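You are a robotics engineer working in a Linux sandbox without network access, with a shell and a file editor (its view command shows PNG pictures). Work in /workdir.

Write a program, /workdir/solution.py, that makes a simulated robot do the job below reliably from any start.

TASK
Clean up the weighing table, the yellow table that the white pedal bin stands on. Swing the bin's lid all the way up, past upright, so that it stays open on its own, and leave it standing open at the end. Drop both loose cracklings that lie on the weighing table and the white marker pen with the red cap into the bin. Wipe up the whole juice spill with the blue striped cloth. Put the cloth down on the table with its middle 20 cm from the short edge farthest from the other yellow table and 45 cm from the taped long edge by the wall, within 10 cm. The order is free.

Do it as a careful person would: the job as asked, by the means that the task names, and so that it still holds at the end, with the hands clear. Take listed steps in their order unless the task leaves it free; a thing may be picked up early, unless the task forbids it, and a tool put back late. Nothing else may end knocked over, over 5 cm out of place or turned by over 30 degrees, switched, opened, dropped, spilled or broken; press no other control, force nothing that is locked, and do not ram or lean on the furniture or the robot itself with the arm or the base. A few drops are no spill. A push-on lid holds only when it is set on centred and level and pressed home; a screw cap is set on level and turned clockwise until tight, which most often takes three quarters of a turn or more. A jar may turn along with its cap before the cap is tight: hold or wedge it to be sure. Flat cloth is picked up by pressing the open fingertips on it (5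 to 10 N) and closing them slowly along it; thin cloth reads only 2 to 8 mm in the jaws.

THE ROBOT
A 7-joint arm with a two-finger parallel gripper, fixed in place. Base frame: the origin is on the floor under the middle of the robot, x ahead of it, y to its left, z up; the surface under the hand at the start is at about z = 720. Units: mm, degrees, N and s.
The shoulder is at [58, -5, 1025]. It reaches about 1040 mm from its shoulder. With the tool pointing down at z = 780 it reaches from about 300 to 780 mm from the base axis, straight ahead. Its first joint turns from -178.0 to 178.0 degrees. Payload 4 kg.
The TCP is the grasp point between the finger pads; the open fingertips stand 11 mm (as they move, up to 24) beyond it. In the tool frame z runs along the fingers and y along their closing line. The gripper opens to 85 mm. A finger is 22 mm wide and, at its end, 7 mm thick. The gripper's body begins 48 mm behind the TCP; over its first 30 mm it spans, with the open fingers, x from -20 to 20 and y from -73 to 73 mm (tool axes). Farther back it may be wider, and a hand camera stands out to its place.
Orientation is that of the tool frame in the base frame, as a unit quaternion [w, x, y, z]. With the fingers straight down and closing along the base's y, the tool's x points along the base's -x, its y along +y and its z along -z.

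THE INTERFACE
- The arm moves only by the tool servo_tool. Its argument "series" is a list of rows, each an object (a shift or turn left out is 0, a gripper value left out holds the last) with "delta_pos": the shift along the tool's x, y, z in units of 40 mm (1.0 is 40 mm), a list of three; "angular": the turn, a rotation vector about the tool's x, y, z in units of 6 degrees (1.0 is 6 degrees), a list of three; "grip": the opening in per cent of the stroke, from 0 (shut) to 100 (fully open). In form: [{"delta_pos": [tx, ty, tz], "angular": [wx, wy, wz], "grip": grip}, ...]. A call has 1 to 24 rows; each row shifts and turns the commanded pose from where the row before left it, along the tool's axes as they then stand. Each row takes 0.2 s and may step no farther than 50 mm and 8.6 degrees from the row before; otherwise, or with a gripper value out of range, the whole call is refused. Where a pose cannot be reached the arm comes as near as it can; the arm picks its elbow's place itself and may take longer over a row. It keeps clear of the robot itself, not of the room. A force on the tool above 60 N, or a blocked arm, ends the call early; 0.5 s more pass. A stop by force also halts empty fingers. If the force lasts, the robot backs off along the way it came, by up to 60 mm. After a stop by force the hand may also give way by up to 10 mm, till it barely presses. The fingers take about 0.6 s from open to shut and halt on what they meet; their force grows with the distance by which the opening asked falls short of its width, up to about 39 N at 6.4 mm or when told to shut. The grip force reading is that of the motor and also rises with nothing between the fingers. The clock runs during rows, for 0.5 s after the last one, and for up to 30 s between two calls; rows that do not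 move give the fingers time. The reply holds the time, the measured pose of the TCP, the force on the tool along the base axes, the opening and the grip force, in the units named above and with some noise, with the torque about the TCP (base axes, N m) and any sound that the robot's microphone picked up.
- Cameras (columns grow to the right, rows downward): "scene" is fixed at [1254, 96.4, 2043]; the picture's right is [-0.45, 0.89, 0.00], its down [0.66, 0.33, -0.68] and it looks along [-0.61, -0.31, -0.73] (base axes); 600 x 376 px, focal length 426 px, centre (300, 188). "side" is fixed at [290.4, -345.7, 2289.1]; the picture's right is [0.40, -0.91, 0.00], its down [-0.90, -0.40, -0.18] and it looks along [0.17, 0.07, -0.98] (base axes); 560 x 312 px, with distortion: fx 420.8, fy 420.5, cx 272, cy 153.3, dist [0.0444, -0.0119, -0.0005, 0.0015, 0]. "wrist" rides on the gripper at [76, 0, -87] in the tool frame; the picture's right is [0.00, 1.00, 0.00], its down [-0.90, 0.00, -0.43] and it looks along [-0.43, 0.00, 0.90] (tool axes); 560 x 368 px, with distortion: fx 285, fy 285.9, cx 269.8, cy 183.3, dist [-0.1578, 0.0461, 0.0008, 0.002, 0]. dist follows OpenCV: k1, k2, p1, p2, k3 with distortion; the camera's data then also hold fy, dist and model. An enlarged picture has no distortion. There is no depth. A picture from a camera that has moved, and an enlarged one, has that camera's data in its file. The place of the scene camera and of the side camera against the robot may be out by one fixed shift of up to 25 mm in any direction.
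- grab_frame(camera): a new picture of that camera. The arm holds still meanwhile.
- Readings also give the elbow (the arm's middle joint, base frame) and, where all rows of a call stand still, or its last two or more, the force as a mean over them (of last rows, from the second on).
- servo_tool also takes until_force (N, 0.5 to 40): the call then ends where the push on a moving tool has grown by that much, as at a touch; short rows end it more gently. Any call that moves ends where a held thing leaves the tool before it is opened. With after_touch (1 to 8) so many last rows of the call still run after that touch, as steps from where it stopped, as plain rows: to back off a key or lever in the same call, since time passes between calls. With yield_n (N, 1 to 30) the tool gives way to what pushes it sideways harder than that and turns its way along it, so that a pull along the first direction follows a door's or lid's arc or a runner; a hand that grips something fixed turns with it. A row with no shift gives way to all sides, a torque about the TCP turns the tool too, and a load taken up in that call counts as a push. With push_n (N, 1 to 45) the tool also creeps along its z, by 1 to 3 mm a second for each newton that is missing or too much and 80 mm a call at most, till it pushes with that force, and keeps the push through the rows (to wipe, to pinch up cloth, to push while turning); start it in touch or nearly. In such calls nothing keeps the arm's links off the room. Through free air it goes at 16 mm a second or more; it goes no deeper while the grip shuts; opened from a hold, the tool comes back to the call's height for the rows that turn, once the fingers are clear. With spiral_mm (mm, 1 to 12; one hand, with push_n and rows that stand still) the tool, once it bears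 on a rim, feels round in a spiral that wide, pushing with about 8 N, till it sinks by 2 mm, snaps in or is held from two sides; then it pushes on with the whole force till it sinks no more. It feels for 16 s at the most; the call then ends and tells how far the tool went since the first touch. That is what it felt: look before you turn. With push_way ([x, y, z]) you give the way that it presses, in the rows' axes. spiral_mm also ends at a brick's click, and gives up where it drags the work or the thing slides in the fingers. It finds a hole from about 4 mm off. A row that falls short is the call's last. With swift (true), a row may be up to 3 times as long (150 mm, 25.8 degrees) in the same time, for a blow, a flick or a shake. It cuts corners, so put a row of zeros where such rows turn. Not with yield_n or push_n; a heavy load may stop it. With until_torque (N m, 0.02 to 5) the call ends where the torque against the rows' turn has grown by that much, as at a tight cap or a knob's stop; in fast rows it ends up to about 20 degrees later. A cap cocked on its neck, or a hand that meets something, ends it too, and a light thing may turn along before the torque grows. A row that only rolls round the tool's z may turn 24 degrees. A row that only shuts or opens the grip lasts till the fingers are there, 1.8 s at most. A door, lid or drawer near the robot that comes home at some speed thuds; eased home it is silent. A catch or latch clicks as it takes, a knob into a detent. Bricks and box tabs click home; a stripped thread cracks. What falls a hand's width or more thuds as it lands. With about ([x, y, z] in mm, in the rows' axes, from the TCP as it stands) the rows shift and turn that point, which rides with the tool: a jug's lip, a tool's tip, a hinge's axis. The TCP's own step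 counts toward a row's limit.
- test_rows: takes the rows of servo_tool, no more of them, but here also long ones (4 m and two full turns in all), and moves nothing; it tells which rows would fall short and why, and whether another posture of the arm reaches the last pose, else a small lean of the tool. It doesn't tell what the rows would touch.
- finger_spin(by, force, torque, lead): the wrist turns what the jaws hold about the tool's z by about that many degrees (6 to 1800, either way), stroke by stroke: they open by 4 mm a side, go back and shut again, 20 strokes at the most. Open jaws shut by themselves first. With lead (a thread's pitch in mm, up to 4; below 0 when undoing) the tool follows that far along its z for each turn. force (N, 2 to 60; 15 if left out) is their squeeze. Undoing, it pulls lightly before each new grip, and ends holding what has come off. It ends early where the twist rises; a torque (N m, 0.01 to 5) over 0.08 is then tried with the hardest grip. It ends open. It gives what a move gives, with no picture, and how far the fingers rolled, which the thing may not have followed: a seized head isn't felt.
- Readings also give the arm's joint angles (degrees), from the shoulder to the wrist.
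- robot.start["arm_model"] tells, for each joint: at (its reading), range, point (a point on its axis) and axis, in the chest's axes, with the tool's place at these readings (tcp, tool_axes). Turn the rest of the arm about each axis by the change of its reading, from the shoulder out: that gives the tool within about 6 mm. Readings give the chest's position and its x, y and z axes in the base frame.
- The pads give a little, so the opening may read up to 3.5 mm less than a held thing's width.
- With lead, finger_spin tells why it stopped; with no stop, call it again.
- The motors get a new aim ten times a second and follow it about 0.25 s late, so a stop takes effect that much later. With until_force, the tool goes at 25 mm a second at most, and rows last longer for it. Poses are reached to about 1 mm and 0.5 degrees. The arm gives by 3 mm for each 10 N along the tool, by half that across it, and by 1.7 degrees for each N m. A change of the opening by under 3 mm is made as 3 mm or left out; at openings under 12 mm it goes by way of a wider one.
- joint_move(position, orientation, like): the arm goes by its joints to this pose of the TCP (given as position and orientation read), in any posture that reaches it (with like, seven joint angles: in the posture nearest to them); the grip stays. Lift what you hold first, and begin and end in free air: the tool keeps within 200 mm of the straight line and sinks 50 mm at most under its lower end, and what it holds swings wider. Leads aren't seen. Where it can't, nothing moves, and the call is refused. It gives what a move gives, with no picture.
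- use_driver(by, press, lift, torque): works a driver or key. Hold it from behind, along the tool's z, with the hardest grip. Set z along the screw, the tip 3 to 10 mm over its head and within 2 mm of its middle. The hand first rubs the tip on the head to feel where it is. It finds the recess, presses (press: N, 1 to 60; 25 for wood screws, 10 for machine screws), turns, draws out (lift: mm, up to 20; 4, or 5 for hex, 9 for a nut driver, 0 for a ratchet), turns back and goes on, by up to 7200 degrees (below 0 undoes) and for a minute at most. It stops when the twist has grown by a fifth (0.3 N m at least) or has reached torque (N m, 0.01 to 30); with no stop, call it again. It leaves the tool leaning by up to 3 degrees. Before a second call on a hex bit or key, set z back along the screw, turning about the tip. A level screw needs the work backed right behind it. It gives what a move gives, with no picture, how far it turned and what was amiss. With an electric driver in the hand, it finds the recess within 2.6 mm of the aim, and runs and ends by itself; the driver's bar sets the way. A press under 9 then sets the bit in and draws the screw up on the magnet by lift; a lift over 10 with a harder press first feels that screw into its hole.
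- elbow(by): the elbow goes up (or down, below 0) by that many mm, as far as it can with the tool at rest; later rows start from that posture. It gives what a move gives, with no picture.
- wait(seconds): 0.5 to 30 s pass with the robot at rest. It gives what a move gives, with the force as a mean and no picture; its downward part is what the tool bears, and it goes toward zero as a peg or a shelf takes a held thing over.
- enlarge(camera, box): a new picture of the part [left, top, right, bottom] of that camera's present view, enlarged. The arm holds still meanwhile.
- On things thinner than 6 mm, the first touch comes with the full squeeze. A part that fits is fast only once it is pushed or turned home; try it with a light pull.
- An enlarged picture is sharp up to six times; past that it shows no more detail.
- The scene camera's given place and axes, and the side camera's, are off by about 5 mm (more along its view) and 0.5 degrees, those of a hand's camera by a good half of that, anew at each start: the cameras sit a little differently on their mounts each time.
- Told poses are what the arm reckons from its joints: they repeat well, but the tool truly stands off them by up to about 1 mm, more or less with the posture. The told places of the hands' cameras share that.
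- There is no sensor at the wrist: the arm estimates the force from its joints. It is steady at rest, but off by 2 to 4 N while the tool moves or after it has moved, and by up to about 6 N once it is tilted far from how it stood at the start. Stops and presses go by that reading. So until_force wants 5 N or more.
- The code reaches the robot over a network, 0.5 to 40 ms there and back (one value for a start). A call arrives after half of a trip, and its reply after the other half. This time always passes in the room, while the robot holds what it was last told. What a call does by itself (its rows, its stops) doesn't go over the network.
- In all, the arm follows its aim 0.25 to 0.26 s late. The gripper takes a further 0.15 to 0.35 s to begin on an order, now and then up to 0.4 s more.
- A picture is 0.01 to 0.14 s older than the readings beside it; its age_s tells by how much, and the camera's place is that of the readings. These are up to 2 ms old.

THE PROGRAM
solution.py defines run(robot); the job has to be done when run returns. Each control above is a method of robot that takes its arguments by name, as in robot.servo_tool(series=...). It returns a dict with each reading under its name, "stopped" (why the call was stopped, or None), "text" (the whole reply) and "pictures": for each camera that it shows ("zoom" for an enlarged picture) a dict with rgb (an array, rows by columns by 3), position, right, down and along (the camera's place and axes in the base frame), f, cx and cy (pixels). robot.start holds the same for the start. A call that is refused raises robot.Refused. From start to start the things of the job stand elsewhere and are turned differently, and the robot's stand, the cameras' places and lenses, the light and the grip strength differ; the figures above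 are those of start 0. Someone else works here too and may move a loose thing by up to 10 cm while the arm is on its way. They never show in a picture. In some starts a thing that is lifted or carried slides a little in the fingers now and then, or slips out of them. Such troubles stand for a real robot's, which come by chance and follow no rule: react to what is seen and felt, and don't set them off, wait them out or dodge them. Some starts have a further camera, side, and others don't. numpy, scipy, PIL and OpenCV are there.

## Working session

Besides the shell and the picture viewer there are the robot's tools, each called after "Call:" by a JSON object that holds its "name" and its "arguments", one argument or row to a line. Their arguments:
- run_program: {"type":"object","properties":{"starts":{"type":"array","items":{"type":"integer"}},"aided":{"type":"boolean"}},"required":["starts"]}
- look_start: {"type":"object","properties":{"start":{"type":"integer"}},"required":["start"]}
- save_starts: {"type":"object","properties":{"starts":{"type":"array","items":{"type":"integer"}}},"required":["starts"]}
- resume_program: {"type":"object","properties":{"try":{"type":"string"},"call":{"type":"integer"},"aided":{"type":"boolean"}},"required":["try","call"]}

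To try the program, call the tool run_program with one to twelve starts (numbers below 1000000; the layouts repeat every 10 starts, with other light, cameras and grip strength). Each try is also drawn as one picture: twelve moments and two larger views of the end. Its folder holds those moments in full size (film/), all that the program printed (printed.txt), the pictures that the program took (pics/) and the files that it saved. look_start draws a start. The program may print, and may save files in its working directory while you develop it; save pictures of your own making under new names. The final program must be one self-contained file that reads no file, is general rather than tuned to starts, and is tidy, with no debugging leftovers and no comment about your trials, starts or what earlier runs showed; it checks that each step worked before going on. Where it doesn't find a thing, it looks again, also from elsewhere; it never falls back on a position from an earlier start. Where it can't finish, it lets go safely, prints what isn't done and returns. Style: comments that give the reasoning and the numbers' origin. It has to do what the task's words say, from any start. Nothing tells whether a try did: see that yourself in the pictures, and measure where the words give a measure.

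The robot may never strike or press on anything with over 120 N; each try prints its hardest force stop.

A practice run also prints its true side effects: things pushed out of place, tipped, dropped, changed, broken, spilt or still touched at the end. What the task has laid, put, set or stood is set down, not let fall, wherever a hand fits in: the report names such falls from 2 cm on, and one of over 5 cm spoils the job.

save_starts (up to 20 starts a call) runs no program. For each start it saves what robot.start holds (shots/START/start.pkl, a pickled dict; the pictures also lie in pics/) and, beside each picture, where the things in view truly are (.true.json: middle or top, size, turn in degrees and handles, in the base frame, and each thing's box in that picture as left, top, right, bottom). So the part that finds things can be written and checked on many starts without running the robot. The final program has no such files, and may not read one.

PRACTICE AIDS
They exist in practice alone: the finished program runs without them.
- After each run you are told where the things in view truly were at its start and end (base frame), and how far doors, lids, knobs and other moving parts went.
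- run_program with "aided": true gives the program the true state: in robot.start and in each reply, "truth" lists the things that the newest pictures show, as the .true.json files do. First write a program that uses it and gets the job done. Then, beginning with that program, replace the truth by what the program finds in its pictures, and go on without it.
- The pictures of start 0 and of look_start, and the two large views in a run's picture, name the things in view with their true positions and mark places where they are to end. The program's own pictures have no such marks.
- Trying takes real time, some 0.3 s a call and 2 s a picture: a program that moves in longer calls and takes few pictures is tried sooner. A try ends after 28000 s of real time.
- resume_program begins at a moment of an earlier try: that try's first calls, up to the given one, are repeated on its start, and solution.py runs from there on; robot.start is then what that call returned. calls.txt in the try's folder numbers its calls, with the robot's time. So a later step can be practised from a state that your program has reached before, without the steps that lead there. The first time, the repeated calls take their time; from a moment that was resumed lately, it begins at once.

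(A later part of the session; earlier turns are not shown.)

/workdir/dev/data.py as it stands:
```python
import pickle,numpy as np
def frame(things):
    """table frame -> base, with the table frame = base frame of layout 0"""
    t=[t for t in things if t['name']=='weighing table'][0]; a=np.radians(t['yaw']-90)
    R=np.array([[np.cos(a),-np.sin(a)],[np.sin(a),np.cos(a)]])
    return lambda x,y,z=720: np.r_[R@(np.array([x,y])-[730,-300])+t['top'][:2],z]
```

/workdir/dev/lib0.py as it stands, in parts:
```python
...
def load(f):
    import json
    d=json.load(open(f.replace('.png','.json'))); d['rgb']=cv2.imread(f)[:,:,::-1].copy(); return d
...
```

```bash
cd /workdir; mkdir -p src; cat > src/a_head.py <<'E'
"""Clean up the weighing table.

The robot surveys the table, swings the bin's lid open by its tab, drops the
cracklings and the marker into the bin, wipes up the juice and puts the cloth
down. The small things go first, since the cloth would sweep them about.

Units are mm, degrees and N, in the base frame. Sizes are those of the things
themselves; where anything lies is always taken from this run's pictures.
"""
from collections import namedtuple

import cv2
import numpy as np
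from scipy import ndimage
from scipy.spatial.transform import Rotation

UP = np.array([0.0, 0.0, 1.0])
TABLE_Z = 720.0        # given; each grasp feels for the surface as well
TABLE_BORDER = 35.0    # bare wood round the yellow cover, at its widest
GOAL_FROM_SHORT_EDGE = 200.0
GOAL_FROM_TAPED_EDGE = 450.0
GOAL_TOLERANCE = 60.0  # 100 is allowed; the rest is for errors of measurement

# The pedal bin is a cylinder. The hinge lies on its rim, and opposite the hinge
# a flat dark tab stands out from the lid.
BIN_RADIUS = 125.0
RIM_Z = TABLE_Z + 345.0
HINGE_Z = TABLE_Z + 349.0
LID_THICKNESS = 35.0
LID_STOP = 94.0        # degrees from shut to where the lid rests open
TAB_LENGTH = 24.0
TAB_WIDTH = 80.0

CLOTH_SIDE = 300.0

# height and width are the thing's own; the jaws open 11 mm wider on each side,
# three times the error of the hand camera's place.
Kind = namedtuple("Kind", "name count height width opening")
CRACKLING = Kind("crackling", 2, 13.0, 28.0, 50.0)
MARKER = Kind("marker", 1, 18.0, 18.0, 40.0)
MARKER_LENGTH = 135.0

# A thing as seen: its middle on the table, its long axis (if it has one), and
# how clearly it showed.
Sighting = namedtuple("Sighting", "place axis score")

STROKE = 85.0


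class Failure(Exception):
    """A step cannot be done; the text says why."""


# ---------------------------------------------------------------- geometry

def unit(vector):
    return np.asarray(vector, float) / np.linalg.norm(vector)


def level(heading):
    """The level unit vector with this heading."""
    return np.array([np.cos(np.radians(heading)), np.sin(np.radians(heading)), 0.0])


def heading_of(vector):
    return float(np.degrees(np.arctan2(vector[1], vector[0])))


def wrapped(angle):
    return (angle + 180.0) % 360.0 - 180.0


def at_height(point, z):
    return np.array([point[0], point[1], z], float)


def level_distance(points, other):
    return np.linalg.norm((np.asarray(points) - other)[..., :2], axis=-1)


def turn(axis, angle):
    return Rotation.from_euler(axis, angle, degrees=True).as_matrix()


def tool_axes(heading, lean, roll=0.0):
    """The fingers point down and `lean` towards `heading`.

    With no roll the hand camera is on the heading's side, from where it looks
    back and down, and the last joint is in the middle of its range.
    """
    return turn("z", heading) @ turn("y", -lean) @ np.diag([1.0, -1.0, -1.0]) @ turn("z", roll)


def tip_reach(opening):
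    """How far the fingertips stand beyond the TCP.

    They swing on 57 mm links, which gives the stated 11 mm open and 24 mm shut.
    """
    return 24.2 - 57.0 + np.sqrt(57.0 ** 2 - (opening / 2 - 5.0) ** 2)


def tcp_over(place, axes, opening, gap):
    """The TCP that has the fingertips round `place`, their lowest corner `gap` above it."""
    corner_drop = 11.0 * abs(axes[2, 0]) + (opening / 2 + 7.0) * abs(axes[2, 1])
    return place - axes[:, 2] * tip_reach(opening) + UP * (gap + corner_drop)


# ---------------------------------------------------------------- pictures

class Grid:
    """A square raster over the table. Pictures are redrawn on it as seen from
    above, so that sizes in it are true and different pictures can be compared."""

    def __init__(self, middle, half, cell):
        self.cell = cell
        steps = np.arange(-half, half + cell / 2, cell)
        x, y = np.meshgrid(middle[0] + steps, middle[1] + steps)
        self.points = np.dstack([x, y, np.full_like(x, TABLE_Z)])

    def sample(self, image, points):
        """The image's values at these points."""
        index = np.rint((points - self.points[0, 0]) / self.cell).astype(int)
        index = np.clip(index, 0, len(image) - 1)
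        return image[index[..., 1], index[..., 0]]

    def disc(self, diameter):
        size = int(diameter / self.cell) // 2 * 2 + 1
        return cv2.getStructuringElement(cv2.MORPH_ELLIPSE, (size, size))

    def opened(self, mask, diameter):
        """The mask without its parts narrower than `diameter`."""
        return cv2.morphologyEx(mask.astype(np.uint8), cv2.MORPH_OPEN, self.disc(diameter)) > 0

    def closed(self, mask, diameter):
        """The mask with its gaps narrower than `diameter` filled."""
        return cv2.morphologyEx(mask.astype(np.uint8), cv2.MORPH_CLOSE, self.disc(diameter)) > 0

    def distance_to(self, mask):
        cells = cv2.distanceTransform((~mask).astype(np.uint8), cv2.DIST_L2, 5)
        return np.minimum(cells, 2 * len(mask)) * self.cell

    def area(self, mask):
        return mask.sum() * self.cell ** 2

    def blobs(self, mask, least_area):
        """The mask's connected parts, the largest first."""
        labels, count = ndimage.label(mask)
        areas = np.bincount(labels.ravel(), minlength=count + 1)[1:] * self.cell ** 2
        return [labels == i + 1 for i in np.argsort(-areas) if areas[i] >= least_area]


class View:
    """A picture with its camera. `opening` is the gripper's, for the hand camera."""

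    def __init__(self, picture, opening=None):
        self.rgb = picture["rgb"]
        self.position = np.array(picture["position"], float)
        self.axes = np.array([picture["right"], picture["down"], picture["along"]], float)
        self.focal = np.array([picture["f"], picture.get("fy", picture["f"])])
        self.centre = np.array([picture["cx"], picture["cy"]])
        self.dist = picture.get("dist", np.zeros(5))
        self.opening = opening

    def project(self, points):
        """The points' pixels, and whether the picture shows them."""
        local = (points - self.position) @ self.axes.T
        depth = np.maximum(local[..., 2], 1.0)
        x, y = local[..., 0] / depth, local[..., 1] / depth
        r2 = x * x + y * y
        k1, k2, p1, p2, k3 = self.dist
        gain = 1 + r2 * (k1 + r2 * (k2 + r2 * k3))
        pixels = self.centre + self.focal * np.stack(
            [x * gain + 2 * p1 * x * y + p2 * (r2 + 2 * x * x),
             y * gain + p1 * (r2 + 2 * y * y) + 2 * p2 * x * y], axis=-1)
        last = np.array(self.rgb.shape[1::-1]) - 1
        shown = (local[..., 2] > 1.0) & np.all((pixels >= 0) & (pixels <= last), axis=-1)
        if self.opening is not None:
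            # From the camera's place on the hand, the fingers cover the picture
            # below y = 0.08, but for the gap between them, 120 mm away.
            gap = (self.opening / 2 - 9.0) / 120.0
            shown &= (y < 0.06) | ((np.abs(x) < gap) & (y < 0.5))
        return np.clip(pixels, -1e4, 1e4), shown

    def colours(self, points):
        """What the picture shows at a two-dimensional array of points."""
        pixels, shown = self.project(points)
        rgb = cv2.remap(self.rgb, pixels.astype(np.float32), None, cv2.INTER_LINEAR)
        return Colours(rgb, shown)

    def from_above(self, grid, z=TABLE_Z):
        return self.colours(grid.points + UP * (z - TABLE_Z))


class Colours:
    """Colour classes. They go by ratios, as brightness differs between cameras."""

    def __init__(self, rgb, shown):
        self.shown = shown
        r, g, b = np.moveaxis(rgb.astype(np.float32) * shown[..., None], -1, 0)
        self.r, self.g, self.b = r, g, b
        self.high = np.maximum(np.maximum(r, g), b)
        self.low = np.minimum(np.minimum(r, g), b)
        # Blue over red is under 0.25 on the cover even where it shines, about
        # 0.4 on wood, juice and cracklings, and 0.9 or more on floor and walls.
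        self.yellow = (b < 0.3 * r) & (g > 0.68 * r) & (g < 1.1 * r) & (r > 40)
        self.warm = (b < 0.75 * r) & (g < 1.1 * r) & (r > 20)
        self.blue = (b > 1.6 * r) & (b > 1.3 * g) & (b > 40)
        self.red = (g < 0.62 * r) & (g - b < 0.25 * (r - b)) & (r > 50)
        self.grey = self.low > 0.72 * self.high
        # Tan has both some blue, unlike the cover, and a good deal more red and
        # green than blue, unlike anything white, grey, red or blue.
        self.tan = np.maximum(np.minimum(b, np.minimum(r, g) - b), 0)

    @property
    def light(self):
        """The yellow cover's brightness, as the measure for other brightnesses."""
        return float(np.median(self.r[self.yellow])) if self.yellow.any() else 180.0


def share(masks, tops):
    """For each cell, the share of the pictures showing it in which the mask is set."""
    return np.sum(masks, axis=0) / np.maximum(np.sum([top.shown for top in tops], axis=0), 1)

E
cat > src/b_see.py <<'E'

# ---------------------------------------------------------------- the table

def yellow_cover(views, grid):
    """The yellow surface nearest the robot, or None."""
    tops = [view.from_above(grid) for view in views]
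    yellow = grid.opened(share([top.yellow for top in tops], tops) > 0.3, 25.0)
    parts = grid.blobs(grid.closed(yellow, 60.0), 200.0 ** 2)
    return min(parts, key=lambda part: level_distance(grid.points[part], 0).min(), default=None)


class Table:
    """The table's rectangle. `along` runs along its long edges and `across` from
    the robot's side to the opposite one, which is the taped side by the wall."""

    def __init__(self, views):
        grid = Grid((0, 0), 1600.0, 5.0)
        cover = yellow_cover(views, grid)
        if cover is None:
            raise Failure("the yellow table was not found")
        # The table's edge is where cover and wood end; wood farther from the
        # cover than the border is wide belongs to something else.
        tops = [view.from_above(grid) for view in views]
        wood = share([top.warm for top in tops], tops) > 0.5
        whole = cover | (wood & (grid.distance_to(cover) < TABLE_BORDER))
        points = grid.points[whole]
        _, size, angle = cv2.minAreaRect(points[:, :2].astype(np.float32))
        across = level(angle if size[0] < size[1] else angle + 90.0)
        self.across = across * np.sign(across @ points.mean(axis=0))
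        self.along = np.cross(UP, self.across)
        self.ends = self._edges(points @ self.along, points @ self.across)
        self.sides = self._edges(points @ self.across, points @ self.along)

    @staticmethod
    def _edges(values, sideways):
        """Two opposite edges, each a median over 25 mm strips, so that things
        that hide or overhang a part of an edge do not count."""
        strips = (sideways // 25.0).astype(int)
        spans = [(values[strips == i].min(), values[strips == i].max()) for i in np.unique(strips)]
        return np.median(spans, axis=0)

    def point(self, along, across):
        return at_height(self.along * along + self.across * across, TABLE_Z)

    def inset(self, points):
        """How far the points lie inside the nearest edge (below 0: outside)."""
        along, across = points @ self.along, points @ self.across
        return np.minimum(np.minimum(along - self.ends[0], self.ends[1] - along),
                          np.minimum(across - self.sides[0], self.sides[1] - across))

    def cloth_goal(self, views):
        """Where the cloth is to end, or None if the views miss the other table."""
        grid = Grid(self.point(self.ends.mean(), self.sides.mean()), 2000.0, 10.0)
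        yellow = np.any([view.from_above(grid).yellow for view in views], axis=0)
        others = grid.blobs(grid.opened(yellow & (self.inset(grid.points) < -100.0), 50.0), 150.0 ** 2)
        if not others:
            return None
        other = grid.points[others[0]].mean(axis=0) @ self.along
        far_end = self.ends[np.argmax(np.abs(self.ends - other))]
        return self.point(far_end + np.sign(other - far_end) * GOAL_FROM_SHORT_EDGE,
                          self.sides[1] - GOAL_FROM_TAPED_EDGE)


# ---------------------------------------------------------------- the bin

def spot_bin(views, table):
    """Roughly where the bin stands: at the lid's height, only the lid itself is
    white from every point of view."""
    grid = Grid(table.point(table.ends.mean(), table.sides.mean()), 800.0, 8.0)
    white = np.ones(grid.points.shape[:2], np.float32)
    seen_by = np.zeros(white.shape, int)
    for view in views:
        top = view.from_above(grid, HINGE_Z + LID_THICKNESS / 3)
        white = np.where(top.shown, np.minimum(white, top.low / view.from_above(grid).light), white)
        seen_by += top.shown
    white[(seen_by < 2) | (table.inset(grid.points) < 0)] = 0
    disc = grid.disc(2 * BIN_RADIUS).astype(np.float32)
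    score = cv2.filter2D(white, -1, disc / disc.sum())
    best = np.unravel_index(np.argmax(score), score.shape)
    return grid.points[best] if score[best] > 0.6 else None


def fit_lid(view, guess):
    """The bin's middle from a picture from above, by a circle through the points
    where the lid's white ends; None if they make no circle of the lid's size."""
    rays = np.array([level(angle) for angle in range(0, 360, 3)])
    radii = np.arange(60.0, 190.0, 0.5)
    seen = view.colours(at_height(guess, HINGE_Z + 4.0) + rays[:, None] * radii[:, None])
    fall = -ndimage.gaussian_filter1d(seen.low, 2.0, axis=1, order=1)
    fall[~ndimage.binary_erosion(seen.shown, np.ones((1, 17)))] = 0
    outline = rays[:, :2] * radii[np.argmax(fall, axis=1), None]
    good = fall.max(axis=1) > 0
    for tolerance in (20.0, 8.0, 4.0, 2.0, 2.0):
        if good.sum() < len(rays) / 2:
            return None
        fit = np.linalg.lstsq(np.c_[2 * outline[good], np.ones(good.sum())],
                              (outline[good] ** 2).sum(axis=1), rcond=None)[0]
        radius = np.sqrt(fit[2] + fit[:2] @ fit[:2])
        good = np.abs(np.linalg.norm(outline - fit[:2], axis=1) - radius) < tolerance
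    return at_height(guess[:2] + fit[:2], TABLE_Z) if abs(radius - BIN_RADIUS) < 8.0 else None


def find_tab(views, middle):
    """The direction from the bin's middle to the lid's tab, or None.

    The tab is dark grey in every view. Dark things down on the table shift
    against the lid from view to view, and do not end where the tab would.
    """
    rays = np.array([level(angle) for angle in range(360)])
    radii = BIN_RADIUS + np.arange(5.0, TAB_LENGTH - 6.0)
    ring = at_height(middle, HINGE_Z + 4.0) + rays[:, None] * radii[:, None]
    lid = at_height(middle, HINGE_Z + 20.0) + rays[:, None] * BIN_RADIUS / 2
    rings = [view.colours(ring) for view in views]
    dark = [seen.shown & ~seen.warm & (seen.high < 0.7 * np.median(view.colours(lid).high))
            for view, seen in zip(views, rings)]
    darkness = (share(dark, rings) > 0.99).mean(axis=1)
    span = int(np.degrees(TAB_WIDTH / radii.mean())) // 2 * 2 + 1
    flank = np.full(6, -0.5 / 12)
    score = ndimage.correlate1d(darkness, np.r_[flank, np.full(span, 1 / span), flank], mode="wrap")
    return rays[np.argmax(score)] if score.max() > 0.6 else None


class Bin:
    """The bin's place, and `front`, the direction from its middle to the tab."""

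    def __init__(self, middle, front):
        self.middle, self.front = middle, front
        self.hinge = at_height(middle - front * BIN_RADIUS, HINGE_Z)

    def lid_axes(self, angle):
        """With the lid at this angle: from the hinge to the tab, and out of its top."""
        cos, sin = np.cos(np.radians(angle)), np.sin(np.radians(angle))
        return self.front * cos + UP * sin, UP * cos - self.front * sin

    def clearance(self, points):
        """The points' distance from the bin and from its lid standing open."""
        body = np.maximum(level_distance(points, self.middle) - BIN_RADIUS, points[..., 2] - RIM_Z)
        to_tab, outward = self.lid_axes(LID_STOP)
        offset = points - (self.hinge + to_tab * BIN_RADIUS)
        depth = offset @ outward
        beside = np.linalg.norm(offset - depth[..., None] * outward, axis=-1) - BIN_RADIUS - TAB_LENGTH
        return np.minimum(body, np.maximum(beside, np.maximum(-depth, depth - LID_THICKNESS)))

    def stands_open(self, view):
        """Whether the picture shows the dark mouth and the white lid upright behind it."""
        a, b = np.meshgrid(*[np.linspace(-0.6, 0.6, 13) * BIN_RADIUS] * 2)
        sideways = a[..., None] * np.cross(UP, self.front)
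        mouth = view.colours(at_height(self.middle, RIM_Z) + sideways + b[..., None] * self.front)
        lid = view.colours(self.hinge + sideways + (b[..., None] + BIN_RADIUS) * self.lid_axes(LID_STOP)[0])
        if min(mouth.shown.mean(), lid.shown.mean()) < 0.3:
            return False
        return (lid.grey[lid.shown].mean() > 0.9
                and np.median(mouth.high[mouth.shown]) < 0.5 * np.percentile(lid.low[lid.shown], 10))


# ---------------------------------------------------------------- loose things

def find_cracklings(view, grid, table):
    """Tan patches over 10 mm across that are nowhere as long as 45 mm, as the
    juice, the wooden border and the pouches' clear flaps are."""
    top = view.from_above(grid, TABLE_Z + CRACKLING.height / 2)
    tan = cv2.GaussianBlur(top.tan, (0, 0), 1.2 / grid.cell) / top.light
    solid = cv2.morphologyEx(tan, cv2.MORPH_OPEN, grid.disc(11.0))
    half = int(22.5 / grid.cell)
    background = np.zeros_like(tan)
    for angle in range(0, 180, 15):
        end = np.rint(level(angle)[:2] * half).astype(int)
        line = cv2.line(np.zeros((2 * half + 1,) * 2, np.uint8), tuple(half - end), tuple(half + end), 1)
        background = np.maximum(background, cv2.morphologyEx(tan, cv2.MORPH_OPEN, line))
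    contrast = (solid - background) * (table.inset(grid.points) > 0)
    in_full_view = grid.distance_to(~top.shown) > CRACKLING.width / 2
    found = []
    for blob in grid.blobs(contrast > 0.04, 80.0):
        score = float(contrast[blob].max())
        blob &= contrast > 0.35 * score
        place = grid.points[blob].mean(axis=0)
        if grid.sample(in_full_view, place):
            found.append(Sighting(place, grid.area(blob), score))
    return found


def find_markers(view, grid, table):
    """A red cap and a red tail, the pen's length apart, with white between them."""
    top = view.from_above(grid, TABLE_Z + MARKER.height / 2)
    red = grid.closed(top.red & (table.inset(grid.points) > -MARKER_LENGTH / 2), 7.0)
    patches = [grid.points[blob] for blob in grid.blobs(red, 30.0)[:10]]
    found = []
    for i, cap in enumerate(patches):
        for tail in patches[i + 1:]:
            axis = unit(cap.mean(axis=0) - tail.mean(axis=0))
            start, end = (tail @ axis).min(), (cap @ axis).max()
            if abs(end - start - MARKER_LENGTH) > 20.0:
                continue
            place = cap.mean(axis=0) + axis * ((start + end) / 2 - cap.mean(axis=0) @ axis)
            barrel = place + np.arange(-50.0, 10.0)[:, None] * axis
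            white = float(grid.sample(top.grey & (top.low > 0.5 * top.light), barrel).mean())
            if white > 0.4:
                found.append(Sighting(place, axis, white))
    return found

E
cat src/a_head.py src/b_see.py > dev/sol.py
cat > dev/t4.py <<'E'
from sol import *
from data import *
import time,glob,sys
np.set_printoptions(precision=1,suppress=True,linewidth=200)
for f in sorted(glob.glob(sys.argv[1])):
    D=pickle.load(open(f,'rb')); F=frame(D['start']['truth']); t0=time.time()
    fixed=[View(p) for c,p in D['start']['pictures'].items() if c=='scene']
    V=[View(v[1],v[5]) for v in D['views']]
    T=Table(V[:5]); g=T.cloth_goal(V[:5]+fixed)
    b=spot_bin(V[:5]+fixed,T); b2=fit_lid(V[5],b); tab=find_tab(V[5:7],b2)
    print(f[5:16],'ang %.1f'%(heading_of(T.across)-heading_of(F(1,0)-F(0,0))),np.diff(T.ends),np.diff(T.sides),'goal',g-F(570,50) if g is not None else None,'bin',b-F(600,-470),b2-F(599.3,-469.3),'tab %.1f'%wrapped(heading_of(tab)-heading_of(F(-1,1)-F(0,0))),'%.1fs'%(time.time()-t0))
    cr=np.array(sorted({tuple(t['centre']) for v in D['views'] for t in v[2] if t['name']=='pork crackling'}))
    tp=[];fp=[];mk=[]
    for i,v in enumerate(V):
        G=Grid(F(550,-150),500,1.5) if i<8 else Grid(D['views'][i][3],160,1.)
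        for s in find_cracklings(v,G,T):
            e=level_distance(cr,s.place).min()
            (tp if e<20 else fp).append('%d:%.2f/%d/%s'%(i,s.score,s.axis,'%.0f'%e if e<20 else s.place[:2].astype(int)))
        mk+=['%d:%.0f/%.1f'%(i,level_distance(s.place,F(440,170)),s.score) for s in find_markers(v,G,T)]
    print('   tp',*tp); print('   fp',*fp); print('   mk',*mk)
E
python3 dev/t4.py 'runs/009*/data.pkl'
```

```text
009_start20 ang -0.7 [907.5] [697.3] goal [4.4 0.7 0. ] bin [ 0.7 -6.2  0. ] [ 4.2 -1.6  0. ] tab 0.0 0.6s
   tp 0:0.23/537/6 0:0.18/540/5 1:0.31/533/8 1:0.22/522/5 3:0.33/576/6 7:0.36/576/5 7:0.27/576/5 8:0.17/467/3 9:0.38/592/4 9:0.13/522/3 10:0.06/294/3
   fp 0:0.10/238/[ 910 -416] 1:0.06/105/[ 912 -416] 2:0.15/157/[ 423 -143] 2:0.06/105/[ 915 -423] 3:0.13/171/[ 422 -142] 5:0.15/137/[ 470 -145] 5:0.07/155/[ 915 -425] 5:0.13/108/[ 427 -647] 6:0.07/290/[ 574 -358] 6:0.10/193/[ 458 -644] 6:0.06/105/[ 506 -314] 6:0.08/94/[ 468 -338]
   mk 0:6/1.0 1:7/1.0 7:5/1.0 10:2/0.9
009_start21 ang -0.0 [905.] [695.] goal [0. 5. 0.] bin [0.5 0.5 0. ] [4.  0.4 0. ] tab -4.0 0.5s
   tp 0:0.17/438/5 2:0.22/535/6 3:0.38/517/4 3:0.10/441/6 4:0.34/564/4 7:0.34/531/4 8:0.23/431/3 9:0.25/532/4 10:0.08/253/6
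   fp 1:0.08/155/[ 862 -461] 2:0.14/195/[ 371 -191] 2:0.09/132/[ 427 -386] 2:0.07/126/[ 864 -468] 5:0.09/166/[ 865 -472] 5:0.12/119/[ 446 -193] 5:0.17/96/[ 380 -696] 6:0.06/90/[ 455 -364] 9:0.11/133/[ 373 -192]
   mk 0:7/1.0 1:11/1.0 10:3/1.0
009_start22 ang -0.0 [1005.] [690.] goal [-5. -5.  0.] bin [-2.   4.5  0. ] [ 1.8 -3.4  0. ] tab 0.0 0.5s
   tp 0:0.20/499/3 2:0.25/542/4 3:0.21/522/3 7:0.12/265/4 8:0.09/225/3 9:0.18/476/4 10:0.08/137/5
   fp 2:0.09/87/[ 421 -342] 3:0.07/114/[ 412 -338] 5:0.16/110/[ 436 -145] 6:0.12/148/[ 407 -645]
   mk 0:1/1.0 1:5/1.0 10:3/1.0
009_start23 ang -0.4 [940.4] [697.9] goal [ 3.7 -1.   0. ] bin [ 4.8 -1.7  0. ] [ 2.8 -3.4  0. ] tab 0.0 0.5s
   tp 0:0.11/544/2 0:0.22/416/1 3:0.26/524/1 4:0.42/618/2 7:0.18/506/2 8:0.14/382/2 9:0.25/540/2 10:0.17/407/1
   fp 0:0.08/171/[ 280 -866] 1:0.06/144/[ 281 -869] 1:0.16/110/[ 709 -489] 2:0.14/173/[ 708 -493] 2:0.08/175/[ 278 -871] 2:0.10/153/[  25 -502] 2:0.05/101/[ 150 -868] 3:0.09/191/[ 708 -493] 3:0.07/85/[  24 -502] 4:0.16/346/[ 191 -269] 5:0.07/249/[ 192 -503] 5:0.08/159/[ 277 -878] 6:0.05/90/[  62 -506]
   mk 0:4/1.0 8:3/1.0 10:3/0.9
009_start24 ang -0.0 [1010.] [690.] goal [-10.  -5.   0.] bin [1. 2. 0.] [-0.7 -1.1  0. ] tab 0.0 0.5s
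   tp 0:0.20/465/7 1:0.23/456/6 2:0.23/544/3 3:0.10/497/3 4:0.31/659/2 8:0.15/528/7 9:0.24/533/4 10:0.16/474/8
   fp 2:0.08/96/[ 421 -339] 2:0.08/83/[ 846 -551] 3:0.07/87/[ 416 -337] 4:0.27/434/[ 372 -141] 5:0.07/105/[ 520 -219] 6:0.09/191/[ 406 -644]
   mk 0:3/1.0 1:3/1.0 8:5/1.0 10:6/1.0
009_start25 ang -0.0 [1132.5] [700.] goal [  0. -10.   0.] bin [-2.  -0.3  0. ] [ 0.5 -5.4  0. ] tab -1.0 0.6s
   tp 0:0.20/432/9 3:0.36/499/10 3:0.09/427/10 4:0.34/621/9 7:0.32/468/8 8:0.14/407/7 9:0.19/524/3 10:0.05/100/2
   fp 0:0.08/218/[ 818 -427] 0:0.10/103/[ 728 -542] 2:0.05/110/[ 811 -430] 2:0.09/87/[ 369 -348] 3:0.06/94/[ 361 -344] 4:0.15/265/[317 -59] 4:0.07/105/[ 398 -323] 4:0.15/92/[ 355 -648] 4:0.21/45/[ 421 -143] 5:0.07/146/[ 767 -193] 5:0.05/90/[ 807 -431] 6:0.10/90/[ 354 -647] 6:0.08/83/[ 363 -345]
   mk 0:8/1.0 10:4/0.9
009_start26 ang -0.5 [946.6] [689.6] goal [-8.9  2.2  0. ] bin [0.2 4.6 0. ] [-0.3  1.5  0. ] tab 0.0 0.6s
   tp 0:0.20/488/6 0:0.13/411/2 1:0.24/450/2 3:0.36/513/7 3:0.27/524/1 4:0.35/506/3 7:0.28/515/7 7:0.20/454/1 8:0.13/503/7 9:0.25/491/6 10:0.11/288/11
   fp 0:0.06/146/[ 277 -856] 2:0.11/159/[  18 -502] 4:0.06/182/[-196 -708] 4:0.05/117/[ 107 -600] 5:0.07/279/[ 187 -500] 6:0.08/290/[-201 -710] 6:0.05/90/[  59 -506] 9:0.07/82/[300 -78]
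   mk 0:3/1.0 10:6/0.9
009_start27 ang -0.0 [1220.] [695.] goal [-5. -5.  0.] bin [-4.5  1.   0. ] [-0.   0.2  0. ] tab 0.0 0.6s
   tp 0:0.21/465/6 2:0.16/533/1 4:0.25/643/1 5:0.28/585/1 6:0.22/555/1 8:0.17/495/8 9:0.19/547/2 10:0.18/442/8
   fp 0:0.05/108/[ 804 -416] 3:0.06/177/[896 227] 3:0.07/162/[ 360 -335] 5:0.05/90/[ 807 -423] 5:0.10/90/[ 322 -647] 5:0.06/90/[ 770 -185] 6:0.09/159/[ 357 -644]
   mk 0:3/1.0 8:7/1.0 10:7/1.0
009_start28 ang -0.6 [1020.9] [693.2] goal [ 1.4 -4.   0. ] bin [-0.5  4.4  0. ] [ 3.5 -3.3  0. ] tab 0.0 0.6s
   tp 0:0.22/632/3 0:0.16/402/2 1:0.24/623/4 1:0.23/400/2 3:0.37/652/5 3:0.22/447/3 7:0.30/650/4 7:0.21/414/4 8:0.16/454/2 9:0.12/380/5 9:0.07/255/4 10:0.12/433/3 10:0.07/168/9
   fp 2:0.19/166/[ 414 -603] 2:0.08/96/[ 423 -341] 4:0.26/276/[ 375 -145] 5:0.12/135/[ 440 -145] 6:0.08/108/[ 408 -646] 6:0.08/101/[ 415 -341]
   mk 0:3/1.0 1:8/1.0 8:1/1.0 9:10/1.0 10:2/1.0
009_start29 ang -0.7 [1127.4] [701.] goal [3.5 1.1 0. ] bin [-3.4  4.2  0. ] [ 2.2 -1.1  0. ] tab 0.0 0.6s
   tp 3:0.21/564/4 3:0.13/510/4 4:0.42/657/6 4:0.40/627/2 7:0.12/506/3 8:0.28/586/3 8:0.12/268/2 8:0.07/109/13 9:0.38/689/5 9:0.29/573/2
   fp 0:0.07/173/[ 811 -422] 4:0.11/105/[ 361 -646] 5:0.07/155/[ 774 -183] 5:0.07/85/[ 317 -647] 6:0.09/159/[ 354 -645]
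   mk 0:3/1.0 10:2/1.0
```

```bash
cd /workdir; cat > dev/t5.py <<'E'
from sol import *
from data import *
rows=[]
for s in [21,22,24,25,26,27,28]:
    D=pickle.load(open(f'runs/009_start{s}/data.pkl','rb')); r=[]
    cr={tuple(t['centre']) for v in D['views'] for t in v[2] if t['name']=='pork crackling'}
    for c in sorted(cr):
        v=min([v for v in D['views'] if v[0]=='pork crackling'],key=lambda v:np.linalg.norm(v[3]-c))
        G=Grid(c,45,0.6); t=View(v[1],85).from_above(G,727)
        fs=[t.tan/t.light*2, t.b/(t.r+1)*1.5, (t.r-t.g)/(t.r-t.b+5)*1.5]
        for im in [np.dstack([t.r,t.g,t.b])]+[np.dstack([f*255]*3) for f in fs]:
            im=np.clip(im,0,255).astype(np.uint8); cv2.circle(im,(75,75),1,(255,0,0),-1); r.append(im)
    rows.append(np.hstack(r))
cv2.imwrite('pics/s.png',np.vstack(rows)[:,:,::-1])
E
python3 dev/t5.py
```

```text
/workdir/dev/t5.py:10: RuntimeWarning: divide by zero encountered in divide
  fs=[t.tan/t.light*2, t.b/(t.r+1)*1.5, (t.r-t.g)/(t.r-t.b+5)*1.5]
/workdir/dev/t5.py:10: RuntimeWarning: invalid value encountered in divide
  fs=[t.tan/t.light*2, t.b/(t.r+1)*1.5, (t.r-t.g)/(t.r-t.b+5)*1.5]
/workdir/dev/t5.py:12: RuntimeWarning: invalid value encountered in cast
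  im=np.clip(im,0,255).astype(np.uint8); cv2.circle(im,(75,75),1,(255,0,0),-1); r.append(im)
```

View /workdir/pics/s.png

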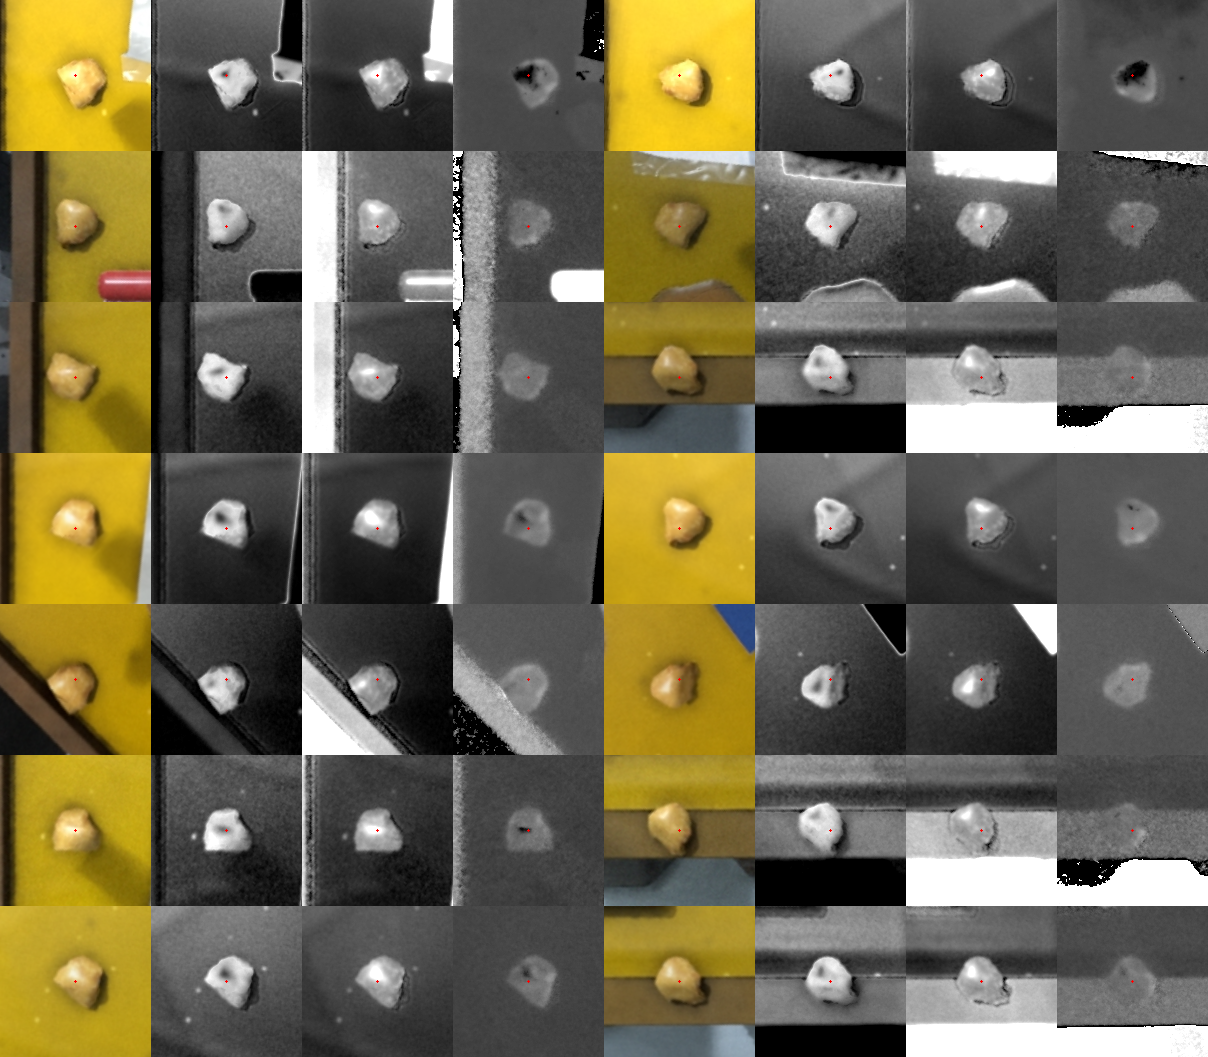

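```bash
cd /workdir; python3 - <<'E'
import re
p='src/a_head.py'; s=open(p).read()
a=s.index("        # Blue over red is under"); b=s.index("def share(")
s=s[:a]+'''        # Blue over red is under 0.25 on the yellow cover, 0.35 to 0.6 on wood,
        # juice and cracklings, and 0.9 or more on the floor and the walls.
        self.warm = (b < 0.75 * r) & (g < 1.1 * r) & (r > 20)
        cover = self.warm & (b < 0.25 * r) & (g > 0.68 * r)
        self.light = float(np.median(r[cover])) if cover.any() else 180.0
        # Hue from yellow (0) to red (1), less the cover's, so that the camera's
        # colour cast drops out. Wood and cracklings have 0.15, juice 0.25. The
        # lamps' sheen pales the cover but leaves its hue.
        hue = (r - g) / np.maximum(r - b, 1.0)
        self.redness = hue - (np.median(hue[cover]) if cover.any() else 0.2)
        self.yellow = cover | ((np.abs(self.redness) < 0.08) & (b < 0.5 * r))
        self.blue = (b > 1.6 * r) & (b > 1.3 * g) & (b > 40)
        self.red = (g < 0.66 * r) & (hue > 0.72) & (r > 50)
        self.grey = self.low > 0.72 * self.high
        # Tan is high where there is much blue, unlike on the cover, but still
        # clearly more red and green, unlike on anything white, red or blue.
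        self.tan = np.maximum(np.minimum(b, 2.0 * (np.minimum(r, g) - b)), 0)


'''+s[b:]
open(p,'w').write(s)
p='src/b_see.py'; s=open(p).read()
s=s.replace("tan = cv2.GaussianBlur(top.tan, (0, 0), 1.2 / grid.cell) / top.light","tan = cv2.GaussianBlur(top.tan, (0, 0), 1.2 / grid.cell)")
a=s.index("    contrast = (solid - background)"); b=s.index("def find_markers")
s=s[:a]+'''    contrast = (solid - background) * (table.inset(grid.points) > -10.0)
    in_full_view = grid.distance_to(~top.shown) > CRACKLING.width / 2
    found = []
    for blob in grid.blobs(contrast > 0.03 * top.light, 150.0):
        peak = contrast[blob].max()
        blob &= contrast > 0.2 * peak
        place = grid.points[blob].mean(axis=0)
        score = float(peak / np.median(top.r[blob]))
        size = 4 * np.sqrt(np.linalg.eigvalsh(np.cov(grid.points[blob][:, :2].T)))
        if grid.sample(in_full_view, place):
            found.append(Sighting(place, (size, np.median(top.b[blob] / np.maximum(top.r[blob],1)), np.median(top.redness[blob])), score))
    return found


'''+s[b:]
s=s.replace("return np.median(spans, axis=0)","lows, highs = np.transpose(spans)\n        return np.array([np.percentile(lows, 20), np.percentile(highs, 80)])")
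open(p,'w').write(s)
E
cat src/a_head.py src/b_see.py > dev/sol.py
cat > dev/t4.py <<'E'
from sol import *
from data import *
import time,glob,sys
np.set_printoptions(precision=2,suppress=True,linewidth=200)
TP=[];FP=[]
for f in sorted(glob.glob(sys.argv[1])):
    D=pickle.load(open(f,'rb')); F=frame(D['start']['truth']); t0=time.time()
    fixed=[View(p) for c,p in D['start']['pictures'].items() if c=='scene']
    V=[View(v[1],v[5]) for v in D['views']]
    T=Table(V[:5]); g=T.cloth_goal(V[:5]+fixed)
    print(f[5:16],'ang %.1f'%(heading_of(T.across)-heading_of(F(1,0)-F(0,0))),np.diff(T.ends),np.diff(T.sides),'goal',g-F(570,50) if g is not None else None,end=' ')
    cr=np.array(sorted({tuple(t['centre']) for v in D['views'] for t in v[2] if t['name']=='pork crackling'}))
    for i,v in enumerate(V):
        G=Grid(F(550,-150),500,1.5) if i<8 else Grid(D['views'][i][3],160,1.)
        S=find_cracklings(v,G,T)
        for s in S:
            e=level_distance(cr,s.place).min()
            (TP if e<20 else FP).append([int(f[14:16]),i,s.score,*s.axis[0],*s.axis[1:],e])
        for c in cr:
            if v.project(c+np.array([[15,15,0],[-15,15,0],[15,-15,0],[-15,-15,0]]))[1].all() and np.abs(c-G.points.mean((0,1)))[:2].max()<(480 if i<8 else 140) and not any(level_distance(c,s.place)<20 for s in S): print('miss',i,end=' ')
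    print()
TP=np.array(TP);FP=np.array(FP)
for sel in (TP[:,1]<8,TP[:,1]>=8): print(np.percentile(TP[sel][:,2:],[0,5,50,95,100],axis=0))
print(len(FP)); print(FP[(FP[:,3]>14)&(FP[:,4]<40)&(FP[:,2]>0.08)])
E
python3 dev/t4.py 'runs/009*/data.pkl'
```

```text
009_start20 ang -0.7 [989.41] [704.37] goal [6.25 3.26 0.  ] 
009_start21 ang -0.0 [1230.] [695.] goal [0. 5. 0.] 
009_start22 ang -0.0 [1232.] [699.] goal [0. 0. 0.] 
009_start23 ang -0.4 [1229.89] [704.18] goal [ 6.11 -1.16  0.  ] 
009_start24 ang -0.0 [1220.] [690.] goal [-10.  -5.   0.] 
009_start25 ang -0.0 [1235.] [705.] goal [  0. -10.   0.] 
009_start26 ang -0.5 [1218.75] [699.36] goal [-2.75  2.52  0.  ] 
009_start27 ang -0.0 [1222.] [695.] goal [-5. -5.  0.] miss 3 
009_start28 ang -0.6 [1229.29] [701.18] goal [ 4.64 -1.76  0.  ] 
009_start29 ang -0.7 [1234.73] [710.37] goal [6.09 3.33 0.  ] 
[[ 0.14 21.13 24.33  0.32 -0.08  0.62]
 [ 0.21 22.6  25.31  0.34  0.02  0.99]
 [ 0.35 25.16 27.66  0.43  0.13  3.91]
 [ 0.45 28.63 32.76  0.48  0.19  9.11]
 [ 0.48 30.14 34.63  0.51  0.2   9.86]]
[[ 0.1  17.94 20.04  0.37 -0.01  0.98]
 [ 0.18 19.34 23.43  0.38  0.08  1.59]
 [ 0.23 23.45 25.76  0.42  0.13  4.09]
 [ 0.38 27.18 31.54  0.47  0.14  9.34]
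 [ 0.41 27.91 36.06  0.48  0.15 10.41]]
157
[[ 20.     0.     0.22  15.91  26.29   0.91  -0.2  681.42]
 [ 20.     1.     0.1   14.78  36.37   0.47   0.26  82.05]
 [ 20.     5.     0.14  14.29  21.48   0.87  -0.11 691.61]
 [ 20.     6.     0.13  20.63  38.35   0.79   0.05 456.87]
 [ 20.     6.     0.17  20.31  38.75   0.74   0.06 416.22]
 [ 20.     6.     0.26  16.41  22.36   0.61   0.08 655.21]
 [ 21.     5.     0.19  14.68  20.89   0.89  -0.15 600.3 ]
 [ 21.     6.     0.13  16.26  36.66   0.79   0.05 284.82]
 [ 21.     6.     0.08  16.92  34.45   0.85   0.02 306.84]
 [ 21.     8.     0.08  17.16  28.58   0.5    0.15 144.14]
 [ 23.     0.     0.18  14.84  20.52   0.91  -0.32 650.94]
 [ 23.     2.     0.1   14.71  36.45   0.45   0.25  81.05]
 [ 23.     2.     0.17  14.42  21.24   0.91  -0.31 654.99]
 [ 23.     3.     0.09  14.26  34.79   0.48   0.22  82.13]
 [ 23.     3.     0.14  14.03  38.43   0.61   0.28 161.66]
 [ 23.     4.     0.15  17.14  38.33   0.35   0.19  58.26]
 [ 23.     5.     0.17  15.36  20.05   0.92  -0.39 661.24]
 [ 23.     6.     0.13  16.65  38.87   0.82  -0.04 362.93]
 [ 23.     6.     0.09  17.29  37.21   0.84  -0.03 396.26]
 [ 23.     6.     0.1   20.91  26.95   0.63   0.03 606.28]
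 [ 23.     6.     0.08  14.79  27.07   0.76  -0.01 425.15]
 [ 24.     3.     0.12  14.31  37.23   0.5    0.22 164.  ]
 [ 24.     4.     0.39  16.45  38.28   0.51   0.05  91.02]
 [ 24.     6.     0.23  17.59  19.04   0.61   0.03 450.97]
 [ 25.     0.     0.18  16.47  24.54   0.91  -0.14 585.48]
 [ 25.     3.     0.14  16.75  36.79   0.47   0.22 151.88]
 [ 25.     4.     0.15  18.5   35.86   0.34   0.21 140.2 ]
 [ 25.     5.     0.14  15.84  34.26   0.47   0.01 485.04]
 [ 25.     6.     0.11  18.13  36.67   0.78   0.07 246.52]
 [ 25.     7.     0.09  14.37  36.26   0.47   0.23 158.22]
 [ 26.     0.     0.13  15.05  21.4    0.86   0.04 626.39]
 [ 26.     2.     0.1   15.03  35.25   0.42   0.25 100.19]
 [ 26.     2.     0.11  15.21  21.51   0.87   0.08 634.47]
 [ 26.     4.     0.11  21.64  32.28   0.72   0.11 391.86]
 [ 26.     4.     0.1   15.4   24.57   0.58   0.07 601.99]
 [ 26.     5.     0.17  20.    38.     0.56   0.09 754.99]
 [ 26.     5.     0.12  14.84  39.56   0.62   0.06 294.27]
 [ 26.     6.     0.13  24.47  30.78   0.6    0.08 612.28]
 [ 26.     7.     0.09  18.14  38.59   0.47   0.22 100.38]
 [ 27.     0.     0.08  16.64  22.53   0.52   0.16  42.22]
 [ 27.     3.     0.14  16.82  34.65   0.49   0.21 228.14]
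 [ 27.     6.     0.13  16.33  30.41   0.84  -0.03 202.65]
 [ 27.     6.     0.2   19.05  19.19   0.62   0.03 369.49]
 [ 27.     7.     0.09  14.66  36.24   0.5    0.22 232.41]
 [ 27.     8.     0.12  16.43  29.45   0.51   0.14  32.93]
 [ 27.    10.     0.11  15.08  30.93   0.52   0.14  35.04]
 [ 28.     3.     0.11  14.99  37.21   0.49   0.21 149.15]
 [ 28.     6.     0.11  17.27  36.73   0.86  -0.03 455.45]
 [ 29.     0.     0.15  16.28  22.38   0.93  -0.12 585.63]
 [ 29.     3.     0.12  18.98  38.1    0.48   0.23  81.29]
 [ 29.     6.     0.13  19.82  34.57   0.79   0.1  258.05]
 [ 29.     6.     0.22  15.41  19.15   0.62   0.07 465.2 ]
 [ 29.     7.     0.1   16.98  36.27   0.5    0.24  84.8 ]
 [ 29.     8.     0.19  14.33  36.46   0.55   0.09  49.5 ]]
```

```bash
cd /workdir; python3 - <<'E'
p='src/b_see.py'; s=open(p).read()
a=s.index("def find_cracklings"); b=s.index("def find_markers")
s=s[:a]+'''def long_parts(image, grid):
    """The image without the bright spots that no 45 mm line fits into."""
    half = int(22.5 / grid.cell)
    ends = [np.rint(level(angle)[:2] * half).astype(int) for angle in range(0, 180, 15)]
    lines = [cv2.line(np.zeros((2 * half + 1,) * 2, np.uint8), tuple(half - end), tuple(half + end), 1)
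             for end in ends]
    return np.max([cv2.morphologyEx(image, cv2.MORPH_OPEN, line) for line in lines], axis=0)


def find_cracklings(view, grid, table):
    """Round tan spots of a crackling's size. The juice, the wooden border and
    the pouches' clear flaps are tan too, but longer."""
    top = view.from_above(grid, TABLE_Z + CRACKLING.height / 2)
    tan = cv2.GaussianBlur(top.tan, (0, 0), 1.2 / grid.cell)
    contrast = cv2.morphologyEx(tan, cv2.MORPH_OPEN, grid.disc(11.0)) - long_parts(tan, grid)
    green = cv2.GaussianBlur(top.g, (0, 0), 1.0 / grid.cell)
    shaded = (green < -0.85 * long_parts(-green, grid)) & (top.redness > 0.07)
    usable = (table.inset(grid.points) > -10.0) & (grid.distance_to(~top.shown) > CRACKLING.width / 2)
    found = []
    for blob in grid.blobs(contrast > 0.03 * top.light, 200.0):
        peak = contrast[blob].max()
        blob &= contrast > 0.2 * peak
        lit = grid.points[blob]
        narrow, wide = 4 * np.sqrt(np.linalg.eigvalsh(np.cov(lit[:, :2].T)))
        red = max(np.median(top.r[blob]), 1.0)
        if (grid.sample(usable, lit.mean(axis=0)) and narrow > 17.0 and wide < min(39.0, 1.6 * narrow)
                and peak > 0.09 * red and 0.25 < np.median(top.b[blob]) / red < 0.57):
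            # Its side away from the light is dark instead of tan, and belongs to it too.
            near = level_distance(grid.points, lit.mean(axis=0)) < 0.75 * CRACKLING.width
            whole = grid.closed(blob | (shaded & near), 9.0)
            found.append(Sighting(grid.points[whole].mean(axis=0), lit.mean(0), float(peak / red)))
    return found


'''+s[b:]
open(p,'w').write(s)
E
cat src/a_head.py src/b_see.py > dev/sol.py
cat > dev/t4.py <<'E'
from sol import *
from data import *
import time,glob,sys
np.set_printoptions(precision=1,suppress=True,linewidth=200)
for f in sorted(glob.glob(sys.argv[1])):
    D=pickle.load(open(f,'rb')); F=frame(D['start']['truth']); t0=time.time()
    V=[View(v[1],v[5]) for v in D['views']]
    T=Table(V[:5]); print(f[5:16],end=' ')
    e=find_markers(V[10],Grid(D['views'][10][3],160,1.),T)[0].place-F(440,170); et=D['views'][10][4].T@e; print('cam',et,end=' ')
    cr=np.array(sorted({tuple(t['centre']) for v in D['views'] for t in v[2] if t['name']=='pork crackling'}))
    for i,v in enumerate(V):
        v.position-=D['views'][i][4]@et
        G=Grid(F(550,-150),500,1.5) if i<8 else Grid(D['views'][i][3],160,1.)
        S=find_cracklings(v,G,T)
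        for s in S:
            e=level_distance(cr,s.place).min(); c=cr[level_distance(cr,s.place).argmin()]
            if e>20: print('FP',i,s.place,'%.2f'%s.score,end=' ')
            elif i in(8,9) and level_distance(c,D['views'][i][3])<20: print((s.place-c)[:2],(s.axis-c)[:2],end=' | ')
        for c in cr:
            if v.project(c+np.array([[15,15,0],[-15,15,0],[15,-15,0],[-15,-15,0]]))[1].all() and np.abs(c-G.points.mean((0,1)))[:2].max()<(480 if i<8 else 140) and not any(level_distance(c,s.place)<20 for s in S): print('miss',i,end=' ')
    print('%.1fs'%(time.time()-t0))
E
python3 dev/t4.py 'runs/009*/data.pkl'
```

```text
009_start20 cam [ 2.  -0.6 -0. ] [1.7 2.7] [-0.4  1.5] | [2.9 0. ] [ 1.  -1.3] | 1.8s
009_start21 cam [-0.1 -3.3 -0. ] [3.1 0.1] [ 1.6 -1.1] | [2.1 0.6] [ 1.5 -0.1] | 1.8s
009_start22 cam [-2.6  1.6  0. ] [0.3 1. ] [ 0.1 -2.6] | [ 4.  -2.2] [ 1.9 -3.1] | 1.8s
009_start23 cam [-0.9 -2.4  0. ] [ 3.5 -0.1] [-1.1 -2.8] | [-1.  -0.8] [-2.4 -0. ] | 2.2s
009_start24 cam [-4.6  3.3  0. ] [0.3 0.5] [-2.5 -3. ] | [-1.2 -1. ] [ 1.4 -1.2] | 2.0s
009_start25 cam [-0.8  3.9 -0. ] [ 1.6 -0.1] [-0.4 -2.7] | [ 3.4 -1.4] [ 2.5 -1.6] | 1.5s
009_start26 cam [-6.2  1.4  0.1] [ 2.7 -0.1] [-1.2  1.1] | [-0.2  0.6] [ 0.8 -1.1] | 1.7s
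009_start27 cam [-6.5 -0.9  0. ] [1.8 1.2] [-1.2 -0.8] | [ 2.9 -4.8] [ 1.5 -4.9] | 1.6s
009_start28 cam [-0.8  1.6  0. ] [0.4 2.6] [-2. -2.] | [3.6 0.5] [ 2.2 -0.9] | 1.7s
009_start29 cam [-1.5 -1.4 -0. ] [ 4.1 -0.6] [ 3.  -0.4] | [ 0.7 -3.6] [-0.1 -3.8] | 1.7s
```

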